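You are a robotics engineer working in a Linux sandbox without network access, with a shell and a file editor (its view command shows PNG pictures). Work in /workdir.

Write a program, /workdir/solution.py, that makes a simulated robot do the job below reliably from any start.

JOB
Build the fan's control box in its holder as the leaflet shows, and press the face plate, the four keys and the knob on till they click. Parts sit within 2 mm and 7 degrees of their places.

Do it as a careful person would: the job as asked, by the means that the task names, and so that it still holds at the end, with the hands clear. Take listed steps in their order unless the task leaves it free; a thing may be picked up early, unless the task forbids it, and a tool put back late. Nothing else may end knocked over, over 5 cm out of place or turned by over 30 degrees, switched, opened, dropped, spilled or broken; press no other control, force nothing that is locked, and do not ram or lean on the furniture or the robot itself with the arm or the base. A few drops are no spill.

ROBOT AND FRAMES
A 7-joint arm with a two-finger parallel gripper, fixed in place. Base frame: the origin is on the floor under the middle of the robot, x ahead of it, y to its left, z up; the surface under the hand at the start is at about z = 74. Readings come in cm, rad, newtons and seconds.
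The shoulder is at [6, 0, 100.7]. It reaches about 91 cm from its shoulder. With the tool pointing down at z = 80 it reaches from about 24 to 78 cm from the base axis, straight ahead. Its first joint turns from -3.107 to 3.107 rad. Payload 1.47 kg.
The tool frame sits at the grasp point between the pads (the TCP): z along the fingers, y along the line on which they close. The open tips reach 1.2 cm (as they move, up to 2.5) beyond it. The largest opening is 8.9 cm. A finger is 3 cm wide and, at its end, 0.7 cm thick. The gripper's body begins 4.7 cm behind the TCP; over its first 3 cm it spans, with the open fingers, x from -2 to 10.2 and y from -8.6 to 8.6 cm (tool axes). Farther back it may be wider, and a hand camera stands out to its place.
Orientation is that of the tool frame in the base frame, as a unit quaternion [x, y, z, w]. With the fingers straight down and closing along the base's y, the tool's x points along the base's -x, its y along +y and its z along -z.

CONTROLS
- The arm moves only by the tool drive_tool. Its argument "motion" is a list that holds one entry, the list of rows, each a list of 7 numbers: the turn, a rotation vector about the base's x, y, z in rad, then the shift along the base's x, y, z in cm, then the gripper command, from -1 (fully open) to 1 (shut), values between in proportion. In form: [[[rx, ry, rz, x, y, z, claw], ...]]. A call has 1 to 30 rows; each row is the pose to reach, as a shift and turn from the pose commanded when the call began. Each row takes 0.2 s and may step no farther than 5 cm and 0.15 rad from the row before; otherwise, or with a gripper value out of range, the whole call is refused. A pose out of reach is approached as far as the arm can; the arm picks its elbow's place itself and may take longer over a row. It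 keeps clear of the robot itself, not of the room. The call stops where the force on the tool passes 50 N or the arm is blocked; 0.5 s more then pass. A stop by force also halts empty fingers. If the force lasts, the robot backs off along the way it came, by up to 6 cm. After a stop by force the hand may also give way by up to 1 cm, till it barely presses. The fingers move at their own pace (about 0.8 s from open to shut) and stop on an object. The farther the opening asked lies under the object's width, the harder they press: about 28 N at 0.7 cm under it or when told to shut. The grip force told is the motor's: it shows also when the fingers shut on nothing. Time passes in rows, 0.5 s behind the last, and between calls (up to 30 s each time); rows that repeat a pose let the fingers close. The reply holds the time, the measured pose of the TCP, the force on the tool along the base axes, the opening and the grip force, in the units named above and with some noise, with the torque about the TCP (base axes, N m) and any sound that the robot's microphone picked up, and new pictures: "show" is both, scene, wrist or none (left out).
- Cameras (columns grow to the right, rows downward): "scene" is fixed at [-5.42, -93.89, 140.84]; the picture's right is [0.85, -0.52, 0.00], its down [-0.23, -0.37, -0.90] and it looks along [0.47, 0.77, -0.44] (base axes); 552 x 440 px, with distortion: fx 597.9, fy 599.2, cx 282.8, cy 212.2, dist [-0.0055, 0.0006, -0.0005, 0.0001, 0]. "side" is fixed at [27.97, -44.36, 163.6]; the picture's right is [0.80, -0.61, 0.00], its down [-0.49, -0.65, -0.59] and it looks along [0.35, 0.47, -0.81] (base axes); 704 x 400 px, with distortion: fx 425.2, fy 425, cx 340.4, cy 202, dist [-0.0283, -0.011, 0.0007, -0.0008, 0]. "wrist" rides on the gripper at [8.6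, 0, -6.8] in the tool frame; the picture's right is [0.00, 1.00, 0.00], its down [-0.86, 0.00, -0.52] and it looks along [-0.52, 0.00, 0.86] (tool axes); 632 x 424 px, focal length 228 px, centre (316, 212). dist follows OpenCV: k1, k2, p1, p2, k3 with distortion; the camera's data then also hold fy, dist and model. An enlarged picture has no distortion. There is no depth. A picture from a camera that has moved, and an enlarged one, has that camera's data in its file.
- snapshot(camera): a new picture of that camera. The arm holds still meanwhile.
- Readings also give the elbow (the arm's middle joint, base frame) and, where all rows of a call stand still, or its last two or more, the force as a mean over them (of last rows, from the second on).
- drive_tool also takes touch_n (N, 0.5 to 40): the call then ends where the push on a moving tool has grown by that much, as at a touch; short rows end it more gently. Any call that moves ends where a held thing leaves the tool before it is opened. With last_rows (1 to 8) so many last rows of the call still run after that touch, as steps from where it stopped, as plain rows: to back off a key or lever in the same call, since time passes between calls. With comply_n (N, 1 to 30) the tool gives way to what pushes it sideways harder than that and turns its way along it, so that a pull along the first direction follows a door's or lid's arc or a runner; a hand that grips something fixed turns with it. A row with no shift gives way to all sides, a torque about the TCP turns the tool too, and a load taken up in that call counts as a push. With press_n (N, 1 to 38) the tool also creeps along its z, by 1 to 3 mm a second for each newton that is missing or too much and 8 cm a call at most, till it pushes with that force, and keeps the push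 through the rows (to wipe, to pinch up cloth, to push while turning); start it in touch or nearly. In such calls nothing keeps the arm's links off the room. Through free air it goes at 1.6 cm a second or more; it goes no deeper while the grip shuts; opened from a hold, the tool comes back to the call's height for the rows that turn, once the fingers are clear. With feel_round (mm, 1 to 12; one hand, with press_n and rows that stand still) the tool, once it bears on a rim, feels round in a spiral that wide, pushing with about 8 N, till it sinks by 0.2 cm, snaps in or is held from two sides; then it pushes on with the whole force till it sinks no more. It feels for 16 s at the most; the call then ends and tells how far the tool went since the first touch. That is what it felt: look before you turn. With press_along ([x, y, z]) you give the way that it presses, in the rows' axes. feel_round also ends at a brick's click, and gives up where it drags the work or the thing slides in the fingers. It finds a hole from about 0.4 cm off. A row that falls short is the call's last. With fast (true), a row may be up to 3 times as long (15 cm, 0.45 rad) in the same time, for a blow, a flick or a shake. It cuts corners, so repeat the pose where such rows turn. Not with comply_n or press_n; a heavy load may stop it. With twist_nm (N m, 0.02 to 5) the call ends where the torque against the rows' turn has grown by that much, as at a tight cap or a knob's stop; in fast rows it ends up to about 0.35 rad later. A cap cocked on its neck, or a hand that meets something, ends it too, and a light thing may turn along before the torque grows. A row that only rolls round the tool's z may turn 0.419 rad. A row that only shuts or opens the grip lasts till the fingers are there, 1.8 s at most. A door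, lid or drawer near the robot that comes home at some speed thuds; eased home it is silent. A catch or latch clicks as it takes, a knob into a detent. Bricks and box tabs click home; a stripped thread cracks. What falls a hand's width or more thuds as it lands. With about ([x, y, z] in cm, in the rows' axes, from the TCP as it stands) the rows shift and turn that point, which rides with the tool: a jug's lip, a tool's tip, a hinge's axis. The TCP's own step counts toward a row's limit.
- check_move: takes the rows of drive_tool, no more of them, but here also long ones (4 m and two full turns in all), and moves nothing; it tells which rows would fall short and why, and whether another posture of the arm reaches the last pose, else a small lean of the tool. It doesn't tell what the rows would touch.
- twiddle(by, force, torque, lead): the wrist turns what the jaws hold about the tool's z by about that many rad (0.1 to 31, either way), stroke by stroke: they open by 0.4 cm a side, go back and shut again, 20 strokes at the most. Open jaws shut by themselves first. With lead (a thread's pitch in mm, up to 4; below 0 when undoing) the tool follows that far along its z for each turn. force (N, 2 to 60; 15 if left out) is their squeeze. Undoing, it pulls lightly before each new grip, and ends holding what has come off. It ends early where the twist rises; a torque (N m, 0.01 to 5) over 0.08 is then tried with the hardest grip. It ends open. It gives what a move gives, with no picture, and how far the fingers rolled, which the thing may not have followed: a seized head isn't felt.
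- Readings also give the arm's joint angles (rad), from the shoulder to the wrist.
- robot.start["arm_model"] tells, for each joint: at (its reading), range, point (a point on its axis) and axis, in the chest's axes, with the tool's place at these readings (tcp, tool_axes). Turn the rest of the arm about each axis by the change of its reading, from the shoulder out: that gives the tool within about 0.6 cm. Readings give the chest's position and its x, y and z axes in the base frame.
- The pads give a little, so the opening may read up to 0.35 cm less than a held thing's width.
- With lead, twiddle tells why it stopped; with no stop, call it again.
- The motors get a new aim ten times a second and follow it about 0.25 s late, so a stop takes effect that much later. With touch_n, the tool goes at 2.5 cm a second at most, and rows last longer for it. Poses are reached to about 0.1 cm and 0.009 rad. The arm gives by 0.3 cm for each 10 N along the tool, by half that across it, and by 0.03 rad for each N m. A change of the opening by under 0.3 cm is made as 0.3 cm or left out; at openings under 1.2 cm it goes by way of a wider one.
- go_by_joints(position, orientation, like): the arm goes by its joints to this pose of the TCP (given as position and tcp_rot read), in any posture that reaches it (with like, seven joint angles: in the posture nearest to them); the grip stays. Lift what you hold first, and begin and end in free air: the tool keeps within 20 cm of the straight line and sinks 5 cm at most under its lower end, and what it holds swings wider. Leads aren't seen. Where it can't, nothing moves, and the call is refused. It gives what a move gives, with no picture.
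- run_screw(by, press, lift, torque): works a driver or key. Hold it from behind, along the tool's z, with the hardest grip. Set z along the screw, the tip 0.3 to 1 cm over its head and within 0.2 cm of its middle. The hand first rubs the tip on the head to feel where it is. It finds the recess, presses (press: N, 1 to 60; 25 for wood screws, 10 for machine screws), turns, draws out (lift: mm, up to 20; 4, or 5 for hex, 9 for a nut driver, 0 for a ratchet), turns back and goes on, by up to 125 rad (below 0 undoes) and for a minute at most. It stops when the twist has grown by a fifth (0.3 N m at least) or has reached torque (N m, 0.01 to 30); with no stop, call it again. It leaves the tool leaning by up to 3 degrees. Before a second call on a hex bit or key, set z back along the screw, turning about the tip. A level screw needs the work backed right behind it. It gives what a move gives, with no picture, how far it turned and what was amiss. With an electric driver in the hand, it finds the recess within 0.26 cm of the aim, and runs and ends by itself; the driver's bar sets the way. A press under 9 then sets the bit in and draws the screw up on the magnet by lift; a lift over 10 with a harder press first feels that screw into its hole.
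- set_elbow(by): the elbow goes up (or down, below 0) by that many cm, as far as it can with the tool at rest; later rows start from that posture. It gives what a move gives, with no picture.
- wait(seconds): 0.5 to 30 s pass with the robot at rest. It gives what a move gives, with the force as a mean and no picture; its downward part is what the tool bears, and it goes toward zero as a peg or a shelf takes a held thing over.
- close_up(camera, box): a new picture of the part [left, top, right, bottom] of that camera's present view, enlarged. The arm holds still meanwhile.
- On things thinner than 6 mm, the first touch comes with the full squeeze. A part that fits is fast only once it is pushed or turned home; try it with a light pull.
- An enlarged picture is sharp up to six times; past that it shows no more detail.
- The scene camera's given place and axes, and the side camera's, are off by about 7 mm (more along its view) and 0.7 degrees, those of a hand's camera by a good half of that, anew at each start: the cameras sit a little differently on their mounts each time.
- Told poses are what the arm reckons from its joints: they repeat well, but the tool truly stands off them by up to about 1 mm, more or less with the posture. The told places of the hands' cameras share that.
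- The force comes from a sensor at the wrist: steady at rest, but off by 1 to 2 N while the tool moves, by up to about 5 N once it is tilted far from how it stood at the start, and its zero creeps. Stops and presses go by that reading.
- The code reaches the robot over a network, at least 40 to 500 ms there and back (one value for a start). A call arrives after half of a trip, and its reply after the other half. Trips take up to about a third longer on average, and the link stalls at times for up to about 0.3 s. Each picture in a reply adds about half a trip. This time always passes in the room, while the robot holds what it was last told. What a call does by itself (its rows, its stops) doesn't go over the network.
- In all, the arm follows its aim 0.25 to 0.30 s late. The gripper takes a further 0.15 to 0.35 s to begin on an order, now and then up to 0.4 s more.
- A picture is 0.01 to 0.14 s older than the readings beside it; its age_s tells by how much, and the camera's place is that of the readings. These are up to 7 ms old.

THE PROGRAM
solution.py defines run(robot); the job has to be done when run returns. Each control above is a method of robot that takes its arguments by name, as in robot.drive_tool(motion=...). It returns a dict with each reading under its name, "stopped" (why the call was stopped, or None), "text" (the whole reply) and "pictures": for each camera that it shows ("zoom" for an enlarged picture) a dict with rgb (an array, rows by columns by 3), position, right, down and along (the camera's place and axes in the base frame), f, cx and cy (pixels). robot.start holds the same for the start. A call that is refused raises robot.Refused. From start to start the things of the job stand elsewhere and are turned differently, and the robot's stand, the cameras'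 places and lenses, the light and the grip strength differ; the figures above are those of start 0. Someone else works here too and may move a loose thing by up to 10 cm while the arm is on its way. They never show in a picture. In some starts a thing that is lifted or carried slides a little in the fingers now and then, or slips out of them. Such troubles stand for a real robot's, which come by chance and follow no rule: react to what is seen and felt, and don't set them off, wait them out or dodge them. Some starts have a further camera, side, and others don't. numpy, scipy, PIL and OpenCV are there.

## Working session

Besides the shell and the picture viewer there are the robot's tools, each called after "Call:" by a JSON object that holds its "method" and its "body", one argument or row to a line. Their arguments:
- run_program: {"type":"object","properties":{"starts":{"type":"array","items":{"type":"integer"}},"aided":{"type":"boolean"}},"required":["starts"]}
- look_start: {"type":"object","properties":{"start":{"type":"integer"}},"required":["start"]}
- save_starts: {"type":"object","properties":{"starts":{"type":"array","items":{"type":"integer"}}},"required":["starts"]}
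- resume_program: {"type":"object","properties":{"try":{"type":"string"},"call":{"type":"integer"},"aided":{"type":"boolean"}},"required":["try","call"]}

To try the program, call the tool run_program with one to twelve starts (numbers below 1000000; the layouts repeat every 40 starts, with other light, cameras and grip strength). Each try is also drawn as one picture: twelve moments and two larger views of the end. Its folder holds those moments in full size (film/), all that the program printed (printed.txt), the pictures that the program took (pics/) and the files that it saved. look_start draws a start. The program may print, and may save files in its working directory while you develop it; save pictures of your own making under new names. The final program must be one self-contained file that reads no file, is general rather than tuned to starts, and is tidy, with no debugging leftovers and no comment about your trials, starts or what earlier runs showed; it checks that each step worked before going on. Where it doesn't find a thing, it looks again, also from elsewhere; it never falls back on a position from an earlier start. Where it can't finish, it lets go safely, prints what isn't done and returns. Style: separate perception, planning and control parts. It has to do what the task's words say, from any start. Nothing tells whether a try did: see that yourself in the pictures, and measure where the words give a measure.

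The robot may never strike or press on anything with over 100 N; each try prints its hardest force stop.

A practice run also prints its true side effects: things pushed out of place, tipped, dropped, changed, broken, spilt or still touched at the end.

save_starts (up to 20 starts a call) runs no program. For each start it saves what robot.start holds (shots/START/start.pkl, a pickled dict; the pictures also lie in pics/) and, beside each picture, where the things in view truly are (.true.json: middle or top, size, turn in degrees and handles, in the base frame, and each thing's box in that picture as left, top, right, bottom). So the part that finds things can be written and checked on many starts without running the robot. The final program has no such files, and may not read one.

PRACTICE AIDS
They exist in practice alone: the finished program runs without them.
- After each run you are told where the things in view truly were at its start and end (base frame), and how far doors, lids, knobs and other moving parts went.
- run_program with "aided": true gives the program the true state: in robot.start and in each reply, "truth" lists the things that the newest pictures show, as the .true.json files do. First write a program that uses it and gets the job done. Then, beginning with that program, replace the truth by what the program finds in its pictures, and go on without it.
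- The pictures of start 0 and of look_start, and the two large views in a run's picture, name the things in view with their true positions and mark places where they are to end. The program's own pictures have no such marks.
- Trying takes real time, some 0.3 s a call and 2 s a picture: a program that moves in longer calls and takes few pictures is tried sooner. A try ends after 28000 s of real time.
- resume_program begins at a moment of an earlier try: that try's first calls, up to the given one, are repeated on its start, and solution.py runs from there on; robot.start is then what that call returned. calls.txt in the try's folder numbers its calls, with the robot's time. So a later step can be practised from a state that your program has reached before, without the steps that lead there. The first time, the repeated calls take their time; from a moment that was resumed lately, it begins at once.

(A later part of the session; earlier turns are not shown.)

```bash
cd /workdir; cat src/40_planning.py src/50_control.py | head -c 29500
```

```text
# ======================================================================================
# Planning
# ======================================================================================

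SHOULDER = np.array([6.0, 0.0, 100.7])
CRUISE = 6.5        # height over the table of the lowest point of hand and load on their way
RAKE_GAP = 4.4
FIXTURES = ('leaflet', 'holder', 'contact rack', 'spare rack', 'block')


class Stuck(Exception):
    """Something can't be done."""


class Setback(Exception):
    """Something went wrong that another try may mend."""


def bearing(point):
    return np.arctan2(point[1] - SHOULDER[1], point[0] - SHOULDER[0])


def outward(point):
    return np.array([np.cos(bearing(point)), np.sin(bearing(point)), 0])


def lean_and_roll(pose):
    """A tool pose's lean (a level rotation vector) and its turn about the vertical.

    The roll is counted so that it passes no stop of the wrist: half a turn more than the tool's
    bearing has the camera on the side away from the robot."""
    axis = np.cross(-UP, pose[:3, 2])
    size = np.linalg.norm(axis)
    lean = axis / max(size, 1e-9) * np.arctan2(size, -pose[2, 2])
    middle = bearing(pose[:3, 3]) + np.pi
    return lean, middle + wrap(yaw_of(turn(*-lean) @ pose @ inv(TOOL_DOWN)) - middle)


def wrist_twist(pose):
    """How far the wrist is turned from the middle of its range."""
    return abs(lean_and_roll(pose)[1] - bearing(pose[:3, 3]) - np.pi)


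def reachable(pose, twist=140 * DEG):
    flange = pose[:3, 3] - 24.7 * pose[:3, 2] - SHOULDER
    across = flange - (flange @ pose[:3, 2]) * pose[:3, 2]
    wrist = flange - 7.6 * across / np.linalg.norm(across)
    return np.linalg.norm(wrist) < 64.0 and np.hypot(*flange[:2]) > 20 and wrist_twist(pose) <= twist


def lifted(pose, height):
    """A tool pose raised by that much, as nearly straight up as can be without moving across the fingers."""
    way = UP - pose[2, 1] * pose[:3, 1]
    return shift(*(way * height / way[2])) @ pose


def between(start, end, step, turn_step=0.13):
    """Tool poses from start (left out) to end, at most step apart."""
    (lean0, roll0), (lean1, roll1) = lean_and_roll(start), lean_and_roll(end)
    way = end[:3, 3] - start[:3, 3]
    angle = abs(roll1 - roll0) + np.linalg.norm(lean1 - lean0)
    count = int(np.ceil(max(np.linalg.norm(way) / step, angle / turn_step, 1e-6)))
    return [shift(*(start[:3, 3] + t * way)) @ turn(*(lean0 + t * (lean1 - lean0)))
            @ turn(z=roll0 + t * (roll1 - roll0)) @ TOOL_DOWN for t in np.arange(1, count + 1) / count]


class Scene:
    """What is known to stand on the table."""

    def __init__(self, table_z):
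        self.table_z = table_z
        self.top = None     # the survey's map of the table top
        self.things = []

    def the(self, kind):
        return next(thing for thing in self.things if thing.kind == kind)

    def standing(self, *but):
        return [thing for thing in self.things if thing.pose is not None and thing not in but]

    def loose(self):
        return [thing for thing in self.things if thing.kind not in FIXTURES and not thing.built_in]

    def supposing(self, thing, pose):
        """A scene and a thing like these, but with the thing elsewhere."""
        scene, moved = copy.copy(self), replace(thing, pose=pose)
        scene.things = [moved if other is thing else other for other in self.things]
        return scene, moved

    def rest_heights(self, thing):
        """The heights at which a loose thing's underside may rest."""
        raised = {'bar': SHAPES['block'].size[2], 'contact': RACK_FLOOR, 'rail': RACK_FLOOR}
        return [self.table_z] + ([self.table_z + raised[thing.kind]] if thing.kind in raised else [])

    def touching(self, thing):
        """The things that are near enough for this one to lean on."""
        outline = apply(thing.pose, thing.shape.skin(0.5))
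        return [other for other in self.standing(thing) if other.kind != 'leaflet'
                and other.shape.distance(apply(inv(other.pose), outline)).min() < 1.2]

    def ledges(self, thing):
        """The heights of the table and of the tops of things near this one, up to four of them."""
        tops = [apply(other.pose, corners(*bound))[:, 2].max() for other in self.touching(thing)
                for bound in other.shape.bounds]
        heights = [self.table_z]
        for top in sorted(tops):
            if top > heights[-1] + 0.35:
                heights.append(top)
        return heights[:5]

    def possible(self, thing, pose):
        """Whether a loose thing can be there without sinking into the table or into another thing."""
        core = apply(pose, thing.shape.skin(0.4, 0.25))
        solid = [other for other in self.standing(thing) if other.exact
                 and not (other.kind == 'contact rack' and thing.kind in RACKED)]
        return core[:, 2].min() > self.table_z and all(other.shape.distance(apply(inv(other.pose), core)).min() > 0
                                                       for other in solid)

    def hiding(self, thing, *but):
        """Shapes and poses of the things that may hide some of this one."""
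        return [(other.shape, other.pose) for other in self.standing(thing, *but) if other.kind != 'leaflet'
                and np.linalg.norm(other.centre - thing.centre) < 6 + (other.shape.size[0] + thing.shape.size[0]) / 2]

    def clearance(self, points, *but):
        """The room between the points and the things, up to 2 cm; roughly known ones get a wider berth."""
        room = 2.0
        for thing in self.standing(*but):
            berth = 0.0 if thing.exact else 0.5
            local = apply(inv(thing.pose), points)
            local = local[((local > thing.shape.low - room - berth) & (local < thing.shape.high + room + berth)).all(1)]
            if len(local):
                room = min(room, thing.shape.distance(local).min() - berth)
        return room

    def hand_room(self, pose, gap, *but):
        points = apply(pose, hand_shape(round(gap, 1)).body)
        return -1.0 if points[:, 2].min() < self.table_z else self.clearance(points, *but)


def plan_route(scene, start, end, bulk, load=None):
    """Poses that lead from start to end: up, across (round the leaflet if need be) and down.

    bulk holds points of the hand and its load in the tool frame."""
    def raised(pose, extra=0.0):
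        lack = scene.table_z + CRUISE + extra - apply(pose, bulk)[:, 2].min()
        return shift(z=max(lack, 0)) @ pose

    def drawn_in(pose, by):
        return shift(*(-by * outward(pose[:3, 3]))) @ pose

    def free(route):
        for a, b in zip(route, route[1:]):
            for pose in between(a, b, 3.0, turn_step=0.25)[:-1]:
                points = apply(pose, bulk)
                if not reachable(pose, np.pi) or points[:, 2].min() < scene.table_z + CRUISE - 1.2:
                    return False
                if scene.clearance(points, load) < 0.3:
                    return False
        return True

    for extra in (0, 2, 5, 9):
        first, last = raised(start, extra), raised(end, extra)
        for by_first, by_last in ((0, 0), (0, 10), (10, 0), (10, 10), (20, 20), (-8, -8)):
            route = [first, drawn_in(first, by_first), drawn_in(last, by_last), last]
            if free(route):
                return route + [end]
    raise Setback('no free way was found for the hand')


def camera_pose(eye, roll, lean):
    """The tool pose that has the camera at eye, leaning so that the camera looks more downward."""
    pose = turn(z=roll) @ TOOL_DOWN @ turn(y=lean)
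    return shift(*(eye - apply(pose, CAMERA_IN_TOOL[:3, 3]))) @ pose


def overlook(scene, radius, angle, height):
    """The tool pose that has the camera look straight down from a place given round the shoulder."""
    eye = np.r_[SHOULDER[:2] + radius * np.array([np.cos(angle), np.sin(angle)]), scene.table_z + height]
    return camera_pose(eye, angle + np.pi, 31 * DEG)


def home(pose):
    """A tool pose on the same bearing, high over the near side of the table."""
    angle = np.clip(bearing(pose[:3, 3]), -0.7, 0.7)
    return place(*(SHOULDER[:2] + 40 * np.array([np.cos(angle), np.sin(angle)])), 100, angle + np.pi) @ TOOL_DOWN


def in_sight(tool, point, lowest):
    """Whether the camera has the point well in its picture, which ends at that slope towards the fingers."""
    right, down, along = apply(inv(tool @ CAMERA_IN_TOOL), point)
    return -0.62 * along < down < lowest * along and abs(right) < 0.8 * along


def plan_look(scene, point, eyes, gap):
    """A tool pose from which the camera sees the point past the fingers, from the first of the eyes that will do."""
    for eye, lean, twist in product(eyes, (12, 25, 38, 52), (0, -45, 45, -90, 90)):
        pose = camera_pose(eye, bearing(point) + np.pi + twist * DEG, lean * DEG)
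        if in_sight(pose, point, 0.15) and reachable(pose) and scene.hand_room(pose, gap) > 1.0:
            return pose
    raise Setback('no place was found to look from')


def plan_look_over(scene, thing, goal, gap):
    """Two tool poses, turned as for a grasp, to see the thing from: well above it, and just short of it."""
    tips, top = apply(goal, hand_shape(round(gap, 1)).body)[:, 2].min(), thing.corners[:, 2].max()
    high = shift(z=max(scene.table_z + CRUISE, top + 2) - tips) @ goal
    ahead = (apply(inv(goal), thing.corners)[:, 0].max() - 1.5) * goal[:3, 0]
    offset = (goal[:3, 3] + ahead - apply(high, CAMERA_IN_TOOL[:3, 3])) * (1, 1, 0)
    choices = [shift(*(share * offset)) @ high for share in (1, 0.7, 0.4, -0.5)]
    first = next((pose for pose in choices if in_sight(pose, goal[:3, 3] + ahead, 0.6) and reachable(pose)
                  and scene.hand_room(pose, gap) > 0.5), high)
    return first, lifted(goal, top + 0.6 - tips)


@dataclass
class Step:
    """One part's way into the box."""
    kind: str
    tint: str
    base: str           # the thing that it is lined up with
    seat: np.ndarray    # its place, in the frame of that thing
    entry: float        # how far above its place it first meets something
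    grips: list         # (turn of the hand, x, y, height of the finger tips) in the seated part's frame
    snaps: bool = False


def leaflet_steps():
    """The steps as the leaflet shows them."""
    def across(offsets, tips):
        return [(yaw, x, 0, tips) for x in offsets for yaw in (0, np.pi)]

    steps = [Step('case', 'cream', 'holder', shift(z=HOLDER_FLOOR), 0.8, across((0, 1.5, -1.5, 3, -3), 0.92))]
    steps += [Step('stem', 'black', 'case', shift(x, 0, CASE_FLOOR), 1.2, [(0, 0, 0, 2.3)]) for x in STEM_X]
    steps += [Step('bar', 'steel', 'case', shift(-3, 0, CASE_TOP), 2.8, across((0, 1.2, -1.2, 2.4, -2.4), 0.04))]
    steps += [Step('contact', 'orange', 'case', shift(x, CONTACT_Y, CASE_FLOOR), 0.9, [(-np.pi / 2, 0, -1.15, 1.4)])
              for x in STEM_X[:3]]
    steps += [Step('rail', 'yellow', 'case', shift(-3, RAIL_Y, CASE_FLOOR), 0.6, [(0, 5.1, 0, 1.7), (np.pi, -5.1, 0, 1.7)]),
              Step('timer', 'metal', 'case', shift(TIMER_X, 0, CASE_FLOOR), 0.7, across((0,), 1.35)),
              Step('lamp', 'orange', 'case', shift(LAMP_X, 0, CASE_FLOOR), 1.0, across((0.45,), 2.4)),
              Step('plate', 'grey', 'case', shift(z=CASE_TOP), 2.9, across((0, 1.5, -1.5, 3, -3), 0.4), True)]
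    steps += [Step('key', tint, 'plate', shift(x, 0, 2.05), 0.75, [(0, -0.4, 0, 0.55)], True)
              for tint, x in zip(('blue', 'yellow', 'white', 'red'), STEM_X)]
    return steps + [Step('knob', 'black', 'plate', shift(TIMER_X, 0, 1.85), 1.05, across((0,), 0.4), True)]


@dataclass
class Grasp:
    tool: np.ndarray            # the tool's pose in the part's frame
    width: float
    opening: float
    seat_turn: float = 0.0      # by how much the part's frame is turned once it is seated
    up: tuple = (0, 0, 1)       # the direction of its own that is to be up if it is set down
    flush: bool = True          # whether the pads lie flat on it


def width_across(thing, yaw):
    if thing.symmetry == 0:
        return thing.shape.size[0]
    return abs(np.sin(yaw)) * thing.shape.size[0] + abs(np.cos(yaw)) * thing.shape.size[1]


def like_turns(thing):
    """The turns about its z that leave a part as it was."""
    return np.arange(0, 2 * np.pi - 0.01, thing.symmetry or 15 * DEG)


def widest_opening(scene, thing, pose, width):
    """An opening with which the fingers get round the thing, and the room that they have then."""
    for spare in (1.4, 0.7):
        room = scene.hand_room(pose, width + spare, thing)
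        if room > 0.25:
            break
    return width + spare, room


def plan_grasp(scene, thing, step):
    """The best grasp that suits both where the thing stands and its seat, or None."""
    if tilt_of(thing.pose) > 30 * DEG:
        return None
    seat = scene.the(step.base).pose @ step.seat
    options = []
    for rank, (yaw, x, y, tips) in enumerate(step.grips):
        width = width_across(thing, yaw)
        tool = shift(x, y, tips + tip_reach(width)) @ turn(z=yaw) @ TOOL_DOWN
        if not reachable(seat @ tool):
            continue
        for like in like_turns(thing):
            pose = thing.pose @ turn(z=like) @ tool
            if reachable(pose) and reachable(shift(z=CRUISE) @ pose):
                opening, room = widest_opening(scene, thing, pose, width)
                if room > 0.1:
                    merit = min(room, 0.8) + 0.3 * (opening - width) - 0.03 * rank - 0.1 * wrist_twist(pose)
                    options.append((merit, Grasp(turn(z=like) @ tool, width, opening, -like)))
    return max(options, key=lambda option: option[0], default=(0, None))[1]


def turns_left(thing, up):
    """How many quarter turns between the fingers it takes to right a part that has this direction up."""
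    if up[2] > 0.7 or up[2] < -0.7 and thing.kind in REVERSIBLE:
        return 0
    return 1 if abs(up[2]) < 0.7 and extent(thing, unit(np.cross(up, UP))) < WIDEST - 1.5 else 2


def extent(thing, way):
    """A part's size along a direction of its own."""
    size = thing.shape.size
    return np.abs(way) @ size if thing.symmetry else np.hypot(*way[:2]) * size[0] + abs(way[2]) * size[2]


def closings(thing):
    """Directions of its own along which the fingers may close on a part, and by how much they are off flush."""
    up = thing.pose[2, :3]
    if thing.symmetry == 0:
        ways = [turn(z=angle)[:3, 0] for angle in np.arange(12) * 15 * DEG]
        return [(way, 0.0) for way in ways if abs(way @ up) < 0.3]
    found = []
    for axis in np.eye(3):
        if abs(axis @ up) < 0.8:
            level = unit(axis - (axis @ up) * up)
            ways = [turn(*(up * askew * DEG))[:3, :3] @ level for askew in (0, 15, -15, 30, -30)]
            found += [(way, np.arccos(way @ axis)) for way in ways[:1 if thing.radius > 3 else 5] if way @ axis < 0.995]
            found += [(axis, 0.0)]
    return [(way, askew) for way, askew in found if extent(thing, way) < WIDEST - 1.5]


def pad_contacts(thing, way):
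    """Points in a part's middle plane that pads closing along a direction of its own would press on."""
    axis = np.abs(way).argmax()
    widest = [bound for bound in thing.shape.bounds
              if bound[0][axis] < thing.shape.low[axis] + 0.1 or bound[1][axis] > thing.shape.high[axis] - 0.1]
    low, high = np.min(widest, (0, 1)), np.max(widest, (0, 1))
    free = (np.arange(3) != axis) if thing.symmetry else UP
    lines = [np.linspace(a + 0.03, b - 0.03, 7 + int(b - a)) if spread else [(a + b) / 2]
             for a, b, spread in zip(low, high, free)]
    return lattice(*lines)


def pinches(thing, way, lean):
    """Tool poses in a part's frame that close along a way with the hand leaning so, and how deep each bites."""
    down = unit((thing.pose[2, :3] @ way) * way - thing.pose[2, :3])
    tool = np.eye(4)
    tool[:3, :3] = np.column_stack([np.cross(way, down), way, down]) @ turn(y=lean)[:3, :3]
    width = round(extent(thing, way), 1)
    tips = tip_reach(width) * tool[:3, 2]
    across = np.cross(way, down)
    reach = extent(thing, across) / 2 + 1.5
    lifts = [lift for lift in (0.04, 0.3, 0.6, 1, 1.5, 2, 3, 5, 7, 10, 15) if lift < np.ptp(thing.corners[:, 2])]
    stations, lifts = (grid.ravel() for grid in np.meshgrid(np.linspace(-reach, reach, 15 + int(2 * reach)), lifts))
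    origins = thing.shape.middle - tips + stations[:, None] * across
    lowest = apply(thing.pose, origins)[:, 2] + (hand_shape(width).body @ (thing.pose @ tool)[2, :3]).min()
    origins += ((thing.shape.bottom(thing.pose) + lifts - lowest) / (thing.pose[2, :3] @ down))[:, None] * down
    points = (pad_contacts(thing, way) - (origins + tips)[:, None]) @ tool[:3, :3]
    bites = np.minimum(1.47 - np.abs(points[..., 0]), np.minimum(-0.13 - points[..., 2], 3.2 + points[..., 2])).max(1)
    return tool, origins[bites > 0.1], bites[bites > 0.1]


def grasp_options(thing, turns):
    """Rated grasps with which a part can be set down again with so many quarter turns left to do."""
    shape, now = thing.shape, thing.pose[2, :3]
    options = []
    for (axis, askew), sign, lean in product(closings(thing), (1, -1), np.arange(-35, 61, 5) * DEG):
        way, width = sign * axis, extent(thing, axis)
        tool, origins, bites = pinches(thing, way, lean)
        first = X if abs(way[2]) > 0.5 else UP
        ups = [now] if askew else [first, -first, np.cross(way, first), np.cross(first, way)]
        for up in ups:
            last_lean = np.arctan2(up @ tool[:3, 0], -up @ tool[:3, 2])
            if not len(bites) or turns_left(thing, up) != turns or not -36 * DEG < last_lean < 61 * DEG:
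                continue
            lowest = (origins - shape.middle) @ up + (hand_shape(round(width, 1)).body @ (up @ tool[:3, :3])).min()
            off_middle = np.abs((origins + 1.5 * tool[:3, 2] - shape.middle) @ tool[:3, 0])
            merits = (2 * np.minimum(bites, 0.6) - 0.15 * np.maximum(off_middle, 0.8) - 2.5 * askew - abs(way @ now)
                      - abs(lean) * (1.0 if lean > 0 else 2.2) - 0.5 * abs(last_lean))
            clear = np.flatnonzero(lowest + extent(thing, up) / 2 > 0.03)
            ranked = clear[np.argsort(-merits[clear])]
            for k in ranked[np.unique(np.round(np.geomspace(1, len(ranked), 10)).astype(int)) - 1] if len(ranked) else []:
                grasp = Grasp(shift(*origins[k]) @ tool, width, 0, up=up, flush=not askew)
                options.append((merits[k] - 0.1 * wrist_twist(thing.pose @ grasp.tool), grasp))
    return [grasp for _, grasp in sorted(options, key=lambda option: -option[0])]


def plan_any_grasp(scene, thing, turns):
    """The best grasp that will do to move the thing and leave it so many quarter turns from upright, or None."""
    tight = None
    for grasp in grasp_options(thing, turns):
        pose = thing.pose @ grasp.tool
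        if reachable(pose) and reachable(shift(z=CRUISE) @ pose):
            grasp.opening, room = widest_opening(scene, thing, pose, grasp.width)
            if room > 0.1 and thing.shape.distance(apply(grasp.tool, hand_shape(round(grasp.opening, 1)).body)).min() > 0:
                if room > 0.3:
                    return grasp
                tight = tight or grasp
    return tight


def plan_set_down(scene, thing, hold, grasp, near):
    """Poses for a thing held so on free table, well within reach and nearest to a point first."""
    spots = [SHOULDER[:2] + radius * np.array([np.cos(angle), np.sin(angle)])
             for radius in range(39, 64, 3) for angle in np.arange(-36, 50, 4) * DEG]
    outline = thing.shape.skin(1.0)
    for spot in sorted(spots, key=lambda spot: level_distance(spot, near)):
        poses = [thing.shape.laid(grasp.up, spot, scene.table_z, yaw) for yaw in np.arange(12) * 30 * DEG]
        for pose in sorted(poses, key=lambda pose: wrist_twist(pose @ inv(hold)))[:7]:
            around = np.concatenate([apply(pose, outline) + (x, y, 0) for x in (-2, 2) for y in (-2, 2)])
            tool = shift(z=0.3) @ pose @ inv(hold)
            if (scene.top[Survey.cells(around)].all() and scene.clearance(around, thing) > 1.0 and reachable(tool)
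                    and reachable(shift(z=CRUISE) @ tool) and scene.hand_room(tool, grasp.opening, thing) > 1.0):
                yield pose


def plan_rake(scene, thing):
    """For a long part out of reach: tool poses that set the fingers behind it and draw it nearer, or None."""
    away = unit(np.cross(UP, thing.pose[:3, 0]))
    away *= np.sign(away @ (thing.centre - SHOULDER))
    behind = np.r_[thing.centre[:2], scene.table_z + 0.15] + away * (np.ptp(thing.corners @ away) / 2 + 0.5)
    turns = turns_left(thing, face_of(thing.pose))
    outline = apply(thing.pose, thing.shape.skin(1.0))
    way = 0
    while way < 8 and scene.clearance(outline - (way + 1) * away, thing) > 0.3:
        way += 1
        if plan_any_grasp(*scene.supposing(thing, shift(*((1 - way) * away)) @ thing.pose), turns):
            break
    for lean in np.array([15, 25, 35, 45]) * DEG:
        corner = shift(*(behind + away * np.ptp(thing.corners[:, 2]) * np.tan(lean)))
        pose = (corner @ turn(z=np.arctan2(away[1], away[0]) + np.pi) @ TOOL_DOWN @ turn(y=lean)
                @ shift(1.6, 0, -tip_reach(RAKE_GAP)))
        if way and reachable(pose) and scene.hand_room(pose, RAKE_GAP, thing) > 0.2:
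            return pose, shift(*(-(way + 0.5) * away)) @ pose
    return None


# ======================================================================================
# Control
# ======================================================================================

class Slipped(Setback):
    """What was held has left the fingers."""


class FellShort(Setback):
    """The arm's posture didn't let it reach a pose."""


class Arm:
    """Drives the tool and keeps its latest readings."""

    def __init__(self, robot):
        self.robot = robot
        self.reply = robot.start
        self.aim = self.pose    # the commanded pose, from which rows count
        self.claw = self.claw_for(self.gap)
        self.held = None        # the opening on what is held
        self.snaps = 0          # how many have been heard

    @staticmethod
    def claw_for(gap):
        return float(np.clip(1 - 2 * gap / WIDEST, -1, 1))

    @property
    def pose(self):
        pose = shift(*self.reply['position'])
        pose[:3, :3] = Rotation.from_quat(self.reply['tcp_rot']).as_matrix()
        return pose

    @property
    def gap(self):
        return max(self.reply['finger_gap'], 0.0)

    @property
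    def wound(self):
        """Whether the upper arm or the forearm has rolled far round."""
        joints = self.reply['joint angles']
        return abs(joints[2]) > 1.0 or abs(joints[4]) > 1.7

    def listen(self, reply):
        self.snaps += any(line.startswith('heard') and 'snap' in line for line in reply['text'].splitlines())

    def take(self, reply):
        self.reply = reply
        self.aim = self.pose
        self.listen(reply)
        if self.held and self.gap < 0.5 * self.held:
            self.held = None
            raise Slipped('it slipped out of the fingers')

    def drive(self, poses, **options):
        """One call through the poses.  Tells whether it ran to its end."""
        rows = [[*rotation_of(pose @ inv(self.aim)), *(pose[:3, 3] - self.aim[:3, 3]), self.claw] for pose in poses]
        self.take(self.robot.drive_tool(motion=[np.array(rows).tolist()], **options))
        if self.reply['stopped']:
            return False
        miss = inv(self.pose) @ poses[-1]
        if 'out of reach' in self.reply['text'] and np.linalg.norm([*miss[:3, 3], *10 * rotation_of(miss)]) > 0.2:
            raise FellShort('the arm could not reach')
        if np.linalg.norm(self.reply['force']) > 4 and np.linalg.norm(miss[:3, 3]) > 0.1:
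            self.aim = poses[-1]     # the arm is bent by a push
        return True

    def move(self, *goals, step=3.8, **options):
        """Goes through the goals in straight lines.  Tells whether nothing stopped it."""
        poses = [pose for start, goal in zip((self.aim, *goals), goals) for pose in between(start, goal, step)]
        poses += [goals[-1]] * 2     # the arm settles meanwhile
        return all(self.drive(poses[first:first + 28], **options) for first in range(0, len(poses), 28))

    def unwind(self, pose):
        """Goes by the joints to a pose in free air, with the elbow up and the wrist straight."""
        self.take(self.robot.go_by_joints(position=pose[:3, 3].tolist(),
                                          orientation=Rotation.from_matrix(pose[:3, :3]).as_quat().tolist(),
                                          like=[float(bearing(pose[:3, 3])), -0.2, 0.0, 2.1, 0.0, 1.2, 0.0]))

    def rise(self, height, step=1.5):
        return self.move(shift(z=height) @ self.pose, step=step)

    def feel_to(self, goal, force, step=0.3):
        """Goes towards the goal till it touches something.  Tells whether it did."""
        return not self.move(goal, step=step, touch_n=force)

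    def open_to(self, gap):
        self.claw, self.held = self.claw_for(gap), None
        self.drive([self.aim])

    def shut(self):
        self.open_to(0.0)
```

```bash
cd /workdir; cat src/35_recognising.py; cat dev/debug.py
```

```text
# ======================================================================================
# Perception: close looks
# ======================================================================================

def colour_fits(thing, pose, view, maps):
    """Whether the picture, by its maps of tints, shows the thing's colour where the pose puts it."""
    outside = np.ones(view.rgb.shape[:2], np.float32)
    for low, high in thing.shape.bounds:
        low = low + 2.1 * UP * (thing.kind == 'lamp' and low[2] == 0)     # only its upper end is orange
        cover(outside, view, apply(pose, corners(low + 0.05, high - 0.05)))
    inside = (outside == 0) & (Survey.open_part(view, None) > 0)
    if not inside.any():
        return False
    if thing.kind == 'key':
        # Glare washes out a key's top, but its rim keeps the colour.
        shares = {tint: maps[tint][inside].mean() for tint in ('red', 'yellow', 'blue')}
        shares['white'] = min(0.08, 0.5 * maps['white'][inside].mean())
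        return max(shares, key=shares.get) == thing.tint and shares[thing.tint] > 0.05
    if thing.kind == 'lamp':
        return maps['orange'][inside].mean() > 0.1
    return maps['table'][inside].mean() < 0.45


def turned_guesses(thing, guess):
    """The poses to try for a thing that the survey has placed roughly."""
    period = thing.symmetry if abs(guess[2, 2]) > 0.7 else 2 * np.pi
    if period == 0:
        yaws = [0.0]
    elif thing.shape.size[0] < 5:
        yaws = np.arange(0, period, 7.5 * DEG)
    else:
        yaws = np.add.outer(np.arange(0, period - 0.1, np.pi), np.arange(-4, 5) * 1.5 * DEG).ravel()
    return [spun(guess, yaw, thing.shape.middle) for yaw in yaws]


def leaning_guesses(shape, pose, heights):
    """A level pose, tipped in all directions and set on each of the heights."""
    first, second = (axis for axis in range(3) if abs(pose[2, axis]) < 0.5)
    tips = [pose[:3, axis] * min(0.9 / shape.size[other], 15 * DEG) for axis, other in ((first, second), (second, first))]
    return [shape.on(nudged(pose, np.r_[0, 0, 0, i * tips[0] + j * tips[1]], shape.middle), height)
            for i, j, height in product(range(-3, 4), range(-3, 4), heights) if abs(i) + abs(j) <= 4]


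def recognise(thing, guesses, view, others, span, maps):
    """The best level fit of the thing to one picture, from guesses that are good to within span, or None."""
    poses = scan(thing.shape, guesses, [view], span, others)[:4]
    if thing.symmetry > np.pi or abs(poses[0][2, 2]) < 0.7:
        poses += [spun(pose, np.pi, thing.shape.middle) for pose in poses[:2]]
    fits = sorted((refine(thing.shape, pose, [view], FLAT, others, 0.2) for pose in poses), key=lambda fit: -fit.strength)
    return next((fit for fit in fits if fit.strength > 0.25 and colour_fits(thing, fit.pose, view, maps)), None)


def reconcile(shape, pose, first, second, others):
    """Carries a fit to a first picture over to a second, and takes out the arm's own error between the two."""
    ray = apply(pose, shape.middle) - first.camera[:3, 3]
    aside = unit(np.cross(ray, (second.camera - first.camera)[:3, 3]))
    steps = lattice(np.arange(-5, 6) * 0.04, np.arange(-5, 6) * 0.03, [0.0])
    moves = steps @ np.array([ray / ray[2], aside, UP])
    best = (rate(shape, pose, moves, [second], others, 0.03) - 0.3 * np.abs(steps[:, 1])).argmax()
    first.told = shift(*(steps[best, 1] * aside)) @ first.told
    return shift(*moves[best]) @ pose


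def recognise_leaning(thing, level, views, others, heights):
    """Fits to two pictures of a thing that may lean or lie on others, from a rough level pose."""
    shape = thing.shape
    ray = apply(level, shape.middle) - views[0].camera[:3, 3]
    guesses = [shift(*(ray[:2] / ray[2] * (apply(pose, shape.middle) - apply(level, shape.middle))[2])) @ pose
               for pose in leaning_guesses(shape, level, heights)]
    poses = scan(shape, guesses, views, 0.45 + 0.03 * shape.size[0], others)[:5]
    return [refine(shape, refine(shape, pose, views, FREE, others, 0.3).pose, views, FREE, others) for pose in poses]


def sight_holder(view, guess):
    """The holder's pose in a picture whose camera may be off its told place by a centimetre or so."""
    holder = SHAPES['holder']
    ray = guess[:3, 3] - view.camera[:3, 3]

    def guesses(pose, depths, yaws):
        return [shift(*(ray / ray[2] * depth)) @ pose @ turn(z=yaw * DEG) for depth, yaw in product(depths, yaws)]

    rough = scan(holder, guesses(guess, np.arange(-2, 2.1, 0.5), np.arange(-4, 4.1, 2)), [view], 2.6, step=0.2)[0]
    fits = []
    for pose in scan(holder, guesses(rough, np.arange(-1.5, 1.6, 0.25), (-1, 0, 1)), [view], 0.9, step=0.09)[:6]:
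        for reach in (0.3, 0.15):
            fit = refine(holder, pose, [view], UNCALIBRATED, reach=reach)
            pose = fit.pose
        fits.append(fit)
    return max(fits, key=lambda fit: fit.strength)


def resting(pose, shape, heights):
    """The pose without its slant, on the nearest of the heights."""
    level = shape.levelled(pose)
    return shape.on(level, min(heights, key=lambda height: abs(height - shape.bottom(level))))


def pinpoint(thing, views, others, heights):
    """The exact pose from views that differ by a shift of the hand: at rest on one of the heights, or leaning."""
    shape = thing.visible
    loose = refine(shape, reconcile(shape, thing.pose, *views, others), views, FREE, others, 0.15)
    level, rest = shape.levelled(loose.pose), resting(loose.pose, thing.shape, heights)
    flat = refine(shape, level, views, LEVEL, others, 0.1, rest)
    leaning = slant_of(loose.pose) > 1.5 * DEG or abs(level[2, 3] - rest[2, 3]) > 0.25
    return loose if leaning and loose.strength > flat.strength + 0.05 else flat


def squared_up(thing, found, planned):
    """A grasped thing's pose in the tool frame, given that the fingers centre it and turn it flush."""
    middle = thing.shape.middle
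    x, _, z = apply(found, middle) - apply(planned, middle)
    return nudged(planned, np.array([x, 0, z, 0, rotation_of(found @ inv(planned))[1], 0]), middle)


def follow_slide(shape, hold, view, others, widely):
    """A held thing's pose in the tool frame: it may have sunk between the pads and turned about them."""
    others = [(other, inv(view.tool) @ pose) for other, pose in others]
    view = view.in_hand()
    pinch = np.clip(apply(inv(hold), (0, 0, tip_reach(view.gap) - 0.6)), shape.low, shape.high)
    rough = hold
    if widely:
        moves = lattice(np.arange(-8, 9) * 0.05, [0.0], np.arange(-8, 19) * 0.05)
        step = min(2 * DEG, 0.08 / np.linalg.norm(shape.corners - pinch, axis=1).max())
        rated = []
        for pitch in np.arange(-round(14 * DEG / step), round(14 * DEG / step) + 1) * step:
            pose = nudged(hold, pitch * np.eye(6)[4], pinch)
            scores = rate(shape.creased(), pose, moves, [view], others, 0.05) - np.abs(moves) @ (0.25, 0, 0.1)
            rated.append((scores.max() - 0.3 * abs(pitch), shift(*moves[scores.argmax()]) @ pose))
        rough = max(rated, key=lambda entry: entry[0])[1]
    slid = refine(shape, rough, [view], SLID, others, 0.1, hold, pinch).pose
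    # One camera hardly sees a move along its line of sight, so only a move across it counts as a slide.
    before, after = (view.project(apply(pose, shape.corners)) for pose in (hold, slid))
    return slid if np.abs(after - before).max() * view.pixel_size(apply(hold, pinch)) > 0.12 else hold


def sits_at(thing, view, others, slack):
    """Whether the picture shows the thing at its pose, or up to slack above that, rather than near there."""
    line = np.arange(-17, 18) * 0.04
    moves = lattice(line, line, np.arange(0, slack + 0.05, 0.1))
    off = np.linalg.norm(moves[:, :2], axis=1)
    best = (rate(thing.shape.creased(), thing.pose, moves, [view], others, 0.04) - 0.15 * off).argmax()
    fit = refine(thing.shape, shift(*moves[best]) @ thing.pose, [view], LEVEL, others, 0.1)
    return off[best] < 0.21 and fit.support > 0.4


class Eyes:
    """Takes the wrist camera's pictures."""

    def __init__(self, robot, arm):
        self.robot, self.arm = robot, arm
        self.mount = np.eye(4)
        self.frame = self.view(robot.start, 'wrist').in_hand()

    def view(self, reply, name):
        self.arm.listen(reply)
        return View(reply['pictures'][name], self.arm.pose, self.arm.gap, self.mount)

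    def wide(self):
        return self.view(self.robot.snapshot(camera='wrist'), 'wrist')

    def zoom(self, points, margin=0.5):
        """An enlarged picture that holds the points and margin (cm) round them."""
        local = apply(inv(self.arm.pose @ self.frame.told @ self.mount), points)
        spots, size = self.frame.pixels(local), self.frame.size
        border = margin * self.frame.f / max(local[:, 2].min(), 5)
        low, high = np.clip(spots.min(0) - border, 0, size), np.clip(spots.max(0) + border, 0, size)
        half = size / 2 * np.clip(((high - low) / size).max(), 1 / 6, 0.9)
        middle = np.clip((low + high) / 2, half, size - half)
        box = [int(round(value)) for value in (*(middle - half), *(middle + half))]
        return self.view(self.robot.close_up(camera='wrist', box=box), 'zoom')


# ---------------------------------------------------------------- development hooks
import os, sys, time, traceback, pickle, base64, zlib
_LOG = open('log.txt', 'w')
_N = dict(call=0, pic=0)
def L(*a):
    print(f'[{_N["call"]}]', *a, file=_LOG); _LOG.flush()
def P(p):
    if abs(p[2, 2]) < 0.75 or p[2, 2] < 0: return f'({p[0,3]:.2f},{p[1,3]:.2f},{p[2,3]:.2f}| up{np.round(p[2,:3], 2)} z{np.round(p[:3,2], 2)})'
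    r = rotation_of(p @ turn(z=-yaw_of(p))) / DEG
    return f'({p[0,3]:.3f},{p[1,3]:.3f},{p[2,3]:.3f}|{yaw_of(p)/DEG:.2f}' + (f' t{r[0]:.1f},{r[1]:.1f})' if np.abs(r).max() > .05 else ')')
def PH(p):
    return P(TOOL_DOWN @ p)
def _kind(shape):
    return next((k for k, s in [*SHAPES.items(), *RACKED.items()] if s is shape), 'hand')
class _Proxy:
    def __init__(s, r): s._r = r; s.start = r.start; s.Refused = r.Refused
    def __getattr__(s, n):
        f = getattr(s._r, n)
        def g(**k):
            _N['call'] += 1
            r = f(**k)
            if n in ('close_up', 'snapshot') and r.get('truth') and _N.get('job') and _N['job'].load:
                j = _N['job']; T = r['truth']; T = T['things'] if isinstance(T, dict) else T
                want = apply(j.arm.pose @ j.hold, j.load.shape.middle)
                t = min(T, key=lambda t: np.linalg.norm(np.array(t['centre']) - want), default=None)
                if t and np.linalg.norm(np.array(t['centre']) - want) < 2 and j.load.kind in t['name']:
                    L('   TRUTH', t['name'], 'off(tool)', np.round(j.arm.pose[:3, :3].T @ (np.array(t['centre']) - want), 2), 'yaw', t['yaw'], 'tilt', t['tilt'])
            if n == 'go_by_joints': L('   UNWOUND', r['joint angles'])
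            if n == 'drive_tool':
                if 'out of reach' in r['text']: L('   SHORT', r['joint angles'], [l for l in r['text'].splitlines() if 'out of reach' in l][0][:200])
                if r['stopped'] and 'touch' not in r['stopped'] and 'as much' not in r['stopped']: L('   STOP', r['text'][:900].replace('\n', ' | '))
                o = {a: b for a, b in k.items() if a != 'motion'}
                t = r['text']
                snd = [l for l in t.split('\n') if any(w in l.lower() for w in ('sound', 'click', 'thud', 'heard', 'micro'))]
                if o or r['stopped'] or snd or len(k['motion'][0]) <= 3:
                    L('   drive', len(k['motion'][0]), o or '', r['position'], r['tcp_rot'] if len(k['motion'][0]) == 3 else '', 'F', r['force'], 'gap', r['finger_gap'], (r['stopped'] or '')[:200], *snd)
            return r
        return g
_vi = View.__init__
def _vinit(s, picture, tool, gap, mount):
    _vi(s, picture, tool, gap, mount); s.id = _N['call']; s.gap = gap; s.tool0 = tool
View.__init__ = _vinit
_FITS = []
_refine = refine
def refine(shape, pose, views, sigma, others=(), reach=0.15, expected=None, pivot=None):
    fit = _refine(shape, pose, views, sigma, others, reach, expected, pivot)
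    hand = views[0].tool is not views[0].tool0
    _FITS.append(dict(n=len(_FITS), kind=_kind(shape), start=pose, pose=fit.pose, views=[(v.id, v.tool0, v.gap, v.mount) for v in views], hand=hand,
                      sigma=sigma, others=[(_kind(a), b) for a, b in others], reach=reach, expected=expected, support=fit.support, strength=fit.strength,
                      caller=sys._getframe(1).f_code.co_name))
    if _FITS[-1]['caller'] not in ('recognise', 'recognise_leaning', '<genexpr>', '<listcomp>', 'sight_holder', 'fingers'):
        L(f'  fit#{len(_FITS)-1} {_FITS[-1]["caller"]} {_kind(shape)} v{[v.id for v in views]}', (PH if hand else P)(fit.pose), f's{fit.support:.2f}/{fit.strength:.2f}')
    return fit
_recognise = recognise
def recognise(thing, *a, **k):
    fit = _recognise(thing, *a, **k)
    if fit is None: L('  recognise None', f'last #{len(_FITS)-1}'); return
    n = next(f['n'] for f in _FITS[::-1] if f['pose'] is fit.pose)
    L(f'  fit#{n} recognise {thing.name}', P(fit.pose), f's{fit.support:.2f}/{fit.strength:.2f}')
    return fit
_follow = follow_slide
def follow_slide(shape, hold, *a):
    r = _follow(shape, hold, *a)
    if r is not hold: L('   SLIDE', _kind(shape), np.round(apply(r, shape.middle) - apply(hold, shape.middle), 2), np.round(rotation_of(r @ inv(hold))[1] / DEG, 1))
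    return r
_sits = sits_at
def sits_at(thing, *a):
    r = _sits(thing, *a); L('   SEAT', thing.kind, r, np.round((_FITS[-1]['start'] - thing.pose)[:3, 3], 2), round(_FITS[-1]['support'], 2)); return r
def _show(a):
    if isinstance(a, (Thing,)): return a.name
    if isinstance(a, Step): return f'{a.tint} {a.kind} x{a.seat[0,3]}'
    if isinstance(a, Fit): return f'fit#{next(f["n"] for f in _FITS[::-1] if f["pose"] is a.pose)} {P(a.pose)} s{a.support:.2f}/{a.strength:.2f}'
    if isinstance(a, Grasp): return f'grasp{P(a.tool @ inv(TOOL_DOWN))} w{a.width:.1f} o{a.opening:.1f}' + ('' if isinstance(a.up, tuple) else f' up{np.round(a.up, 1)} {a.flush}')
    if isinstance(a, np.ndarray) and a.shape == (4, 4): return P(a if a[2, 2] > 0 else a @ inv(TOOL_DOWN))
    if isinstance(a, (int, float, str, bool, np.bool_, type(None))): return str(a)
    return ''
def _wrap(cls, name):
    f = getattr(cls, name)
    def g(s, *a, **k):
        L(name, *map(_show, a)); _N['job'] = s
        try:
            r = f(s, *a, **k)
        except Exception as e:
            L(' !', name, type(e).__name__, e)
            if name == 'build_in' and isinstance(e, Stuck) and a[0].kind not in ('case', 'plate'):
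                print('SKIP', a[0].kind, e)
                if s.load: s.set_down(s.arm.pose[:3, 3])
                _save(s, _STEPS.index(_key(a[0])) + 1)
                return
            raise
        if r is not None: L(' =', name, _show(r))
        if name == 'calibrate': L('mount', np.round(s.eyes.mount[:3, 3], 3), np.round(rotation_of(s.eyes.mount), 4), 'table', s.scene.table_z)
        if name in ('build_in', 'take_stock'): _save(s, name == 'build_in' and _STEPS.index(_key(a[0])) + 1 or 0)
        return r
    setattr(cls, name, g)
def _key(step): return (step.kind, step.tint, round(step.seat[0, 3], 2))
_STEPS = [_key(s) for s in leaflet_steps()]
def _save(job, k):
    st = dict(k=k, call=_N['call'], mount=job.eyes.mount, table=job.table, z=job.scene.table_z, claw=job.arm.claw, top=job.scene.top.astype(bool),
              things=[dict(t.__dict__) for t in job.scene.things])
    pickle.dump(st, open(f'state{k:02d}.pkl', 'wb')); L('STATE', k, 'call', _N['call'], 'cpu', round(time.process_time()), 't', job.arm.reply['time'], 'MB', __import__('resource').getrusage(0).ru_maxrss // 1024)
    if k == globals().get('STOP_AFTER'): raise KeyboardInterrupt
_QUIET = ('__init__', 'travel', 'follow_route', 'seat', 'sight', 'check_hold', 'locate_base', 'look_at', 'advance', 'release')
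for _c in (Worker, Finder, Handler, Builder):
    for _n in [n for n, f in vars(_c).items() if callable(f) and n not in _QUIET and not isinstance(f, staticmethod)]: _wrap(_c, _n)
_run = run
def run(robot):
    np.set_printoptions(suppress=True, linewidth=200)
    if globals().get('RESUME'):
        st = pickle.loads(zlib.decompress(base64.b64decode(RESUME))); _N['call'] = st['call']
        if 'wrist' not in (robot.start.get('pictures') or {}):
            robot.start['pictures'] = robot.snapshot(camera='wrist')['pictures']; _N['call'] += 1
        def take_stock(job, parts):
            job.scene.top = st.get('top', np.ones((len(Survey.XS), len(Survey.YS))))
            job.eyes.mount, job.table, job.scene.table_z, job.arm.claw = st['mount'], st['table'], st['z'], st['claw']
            job.scene.things = [Thing(**t) for t in st['things']]
            if 'EXPERIMENT' in globals(): EXPERIMENT(job); raise KeyboardInterrupt
        Builder.take_stock = take_stock
        bi = Builder.build_in
        Builder.build_in = lambda job, step: bi(job, step) if _STEPS.index(_key(step)) >= st['k'] else None
    try:
        _run(_Proxy(robot))
    except KeyboardInterrupt:
        pass
    except Exception:
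        L(traceback.format_exc()); print(traceback.format_exc()[-100:])
    pickle.dump(_FITS, open('fits.pkl', 'wb'))
```

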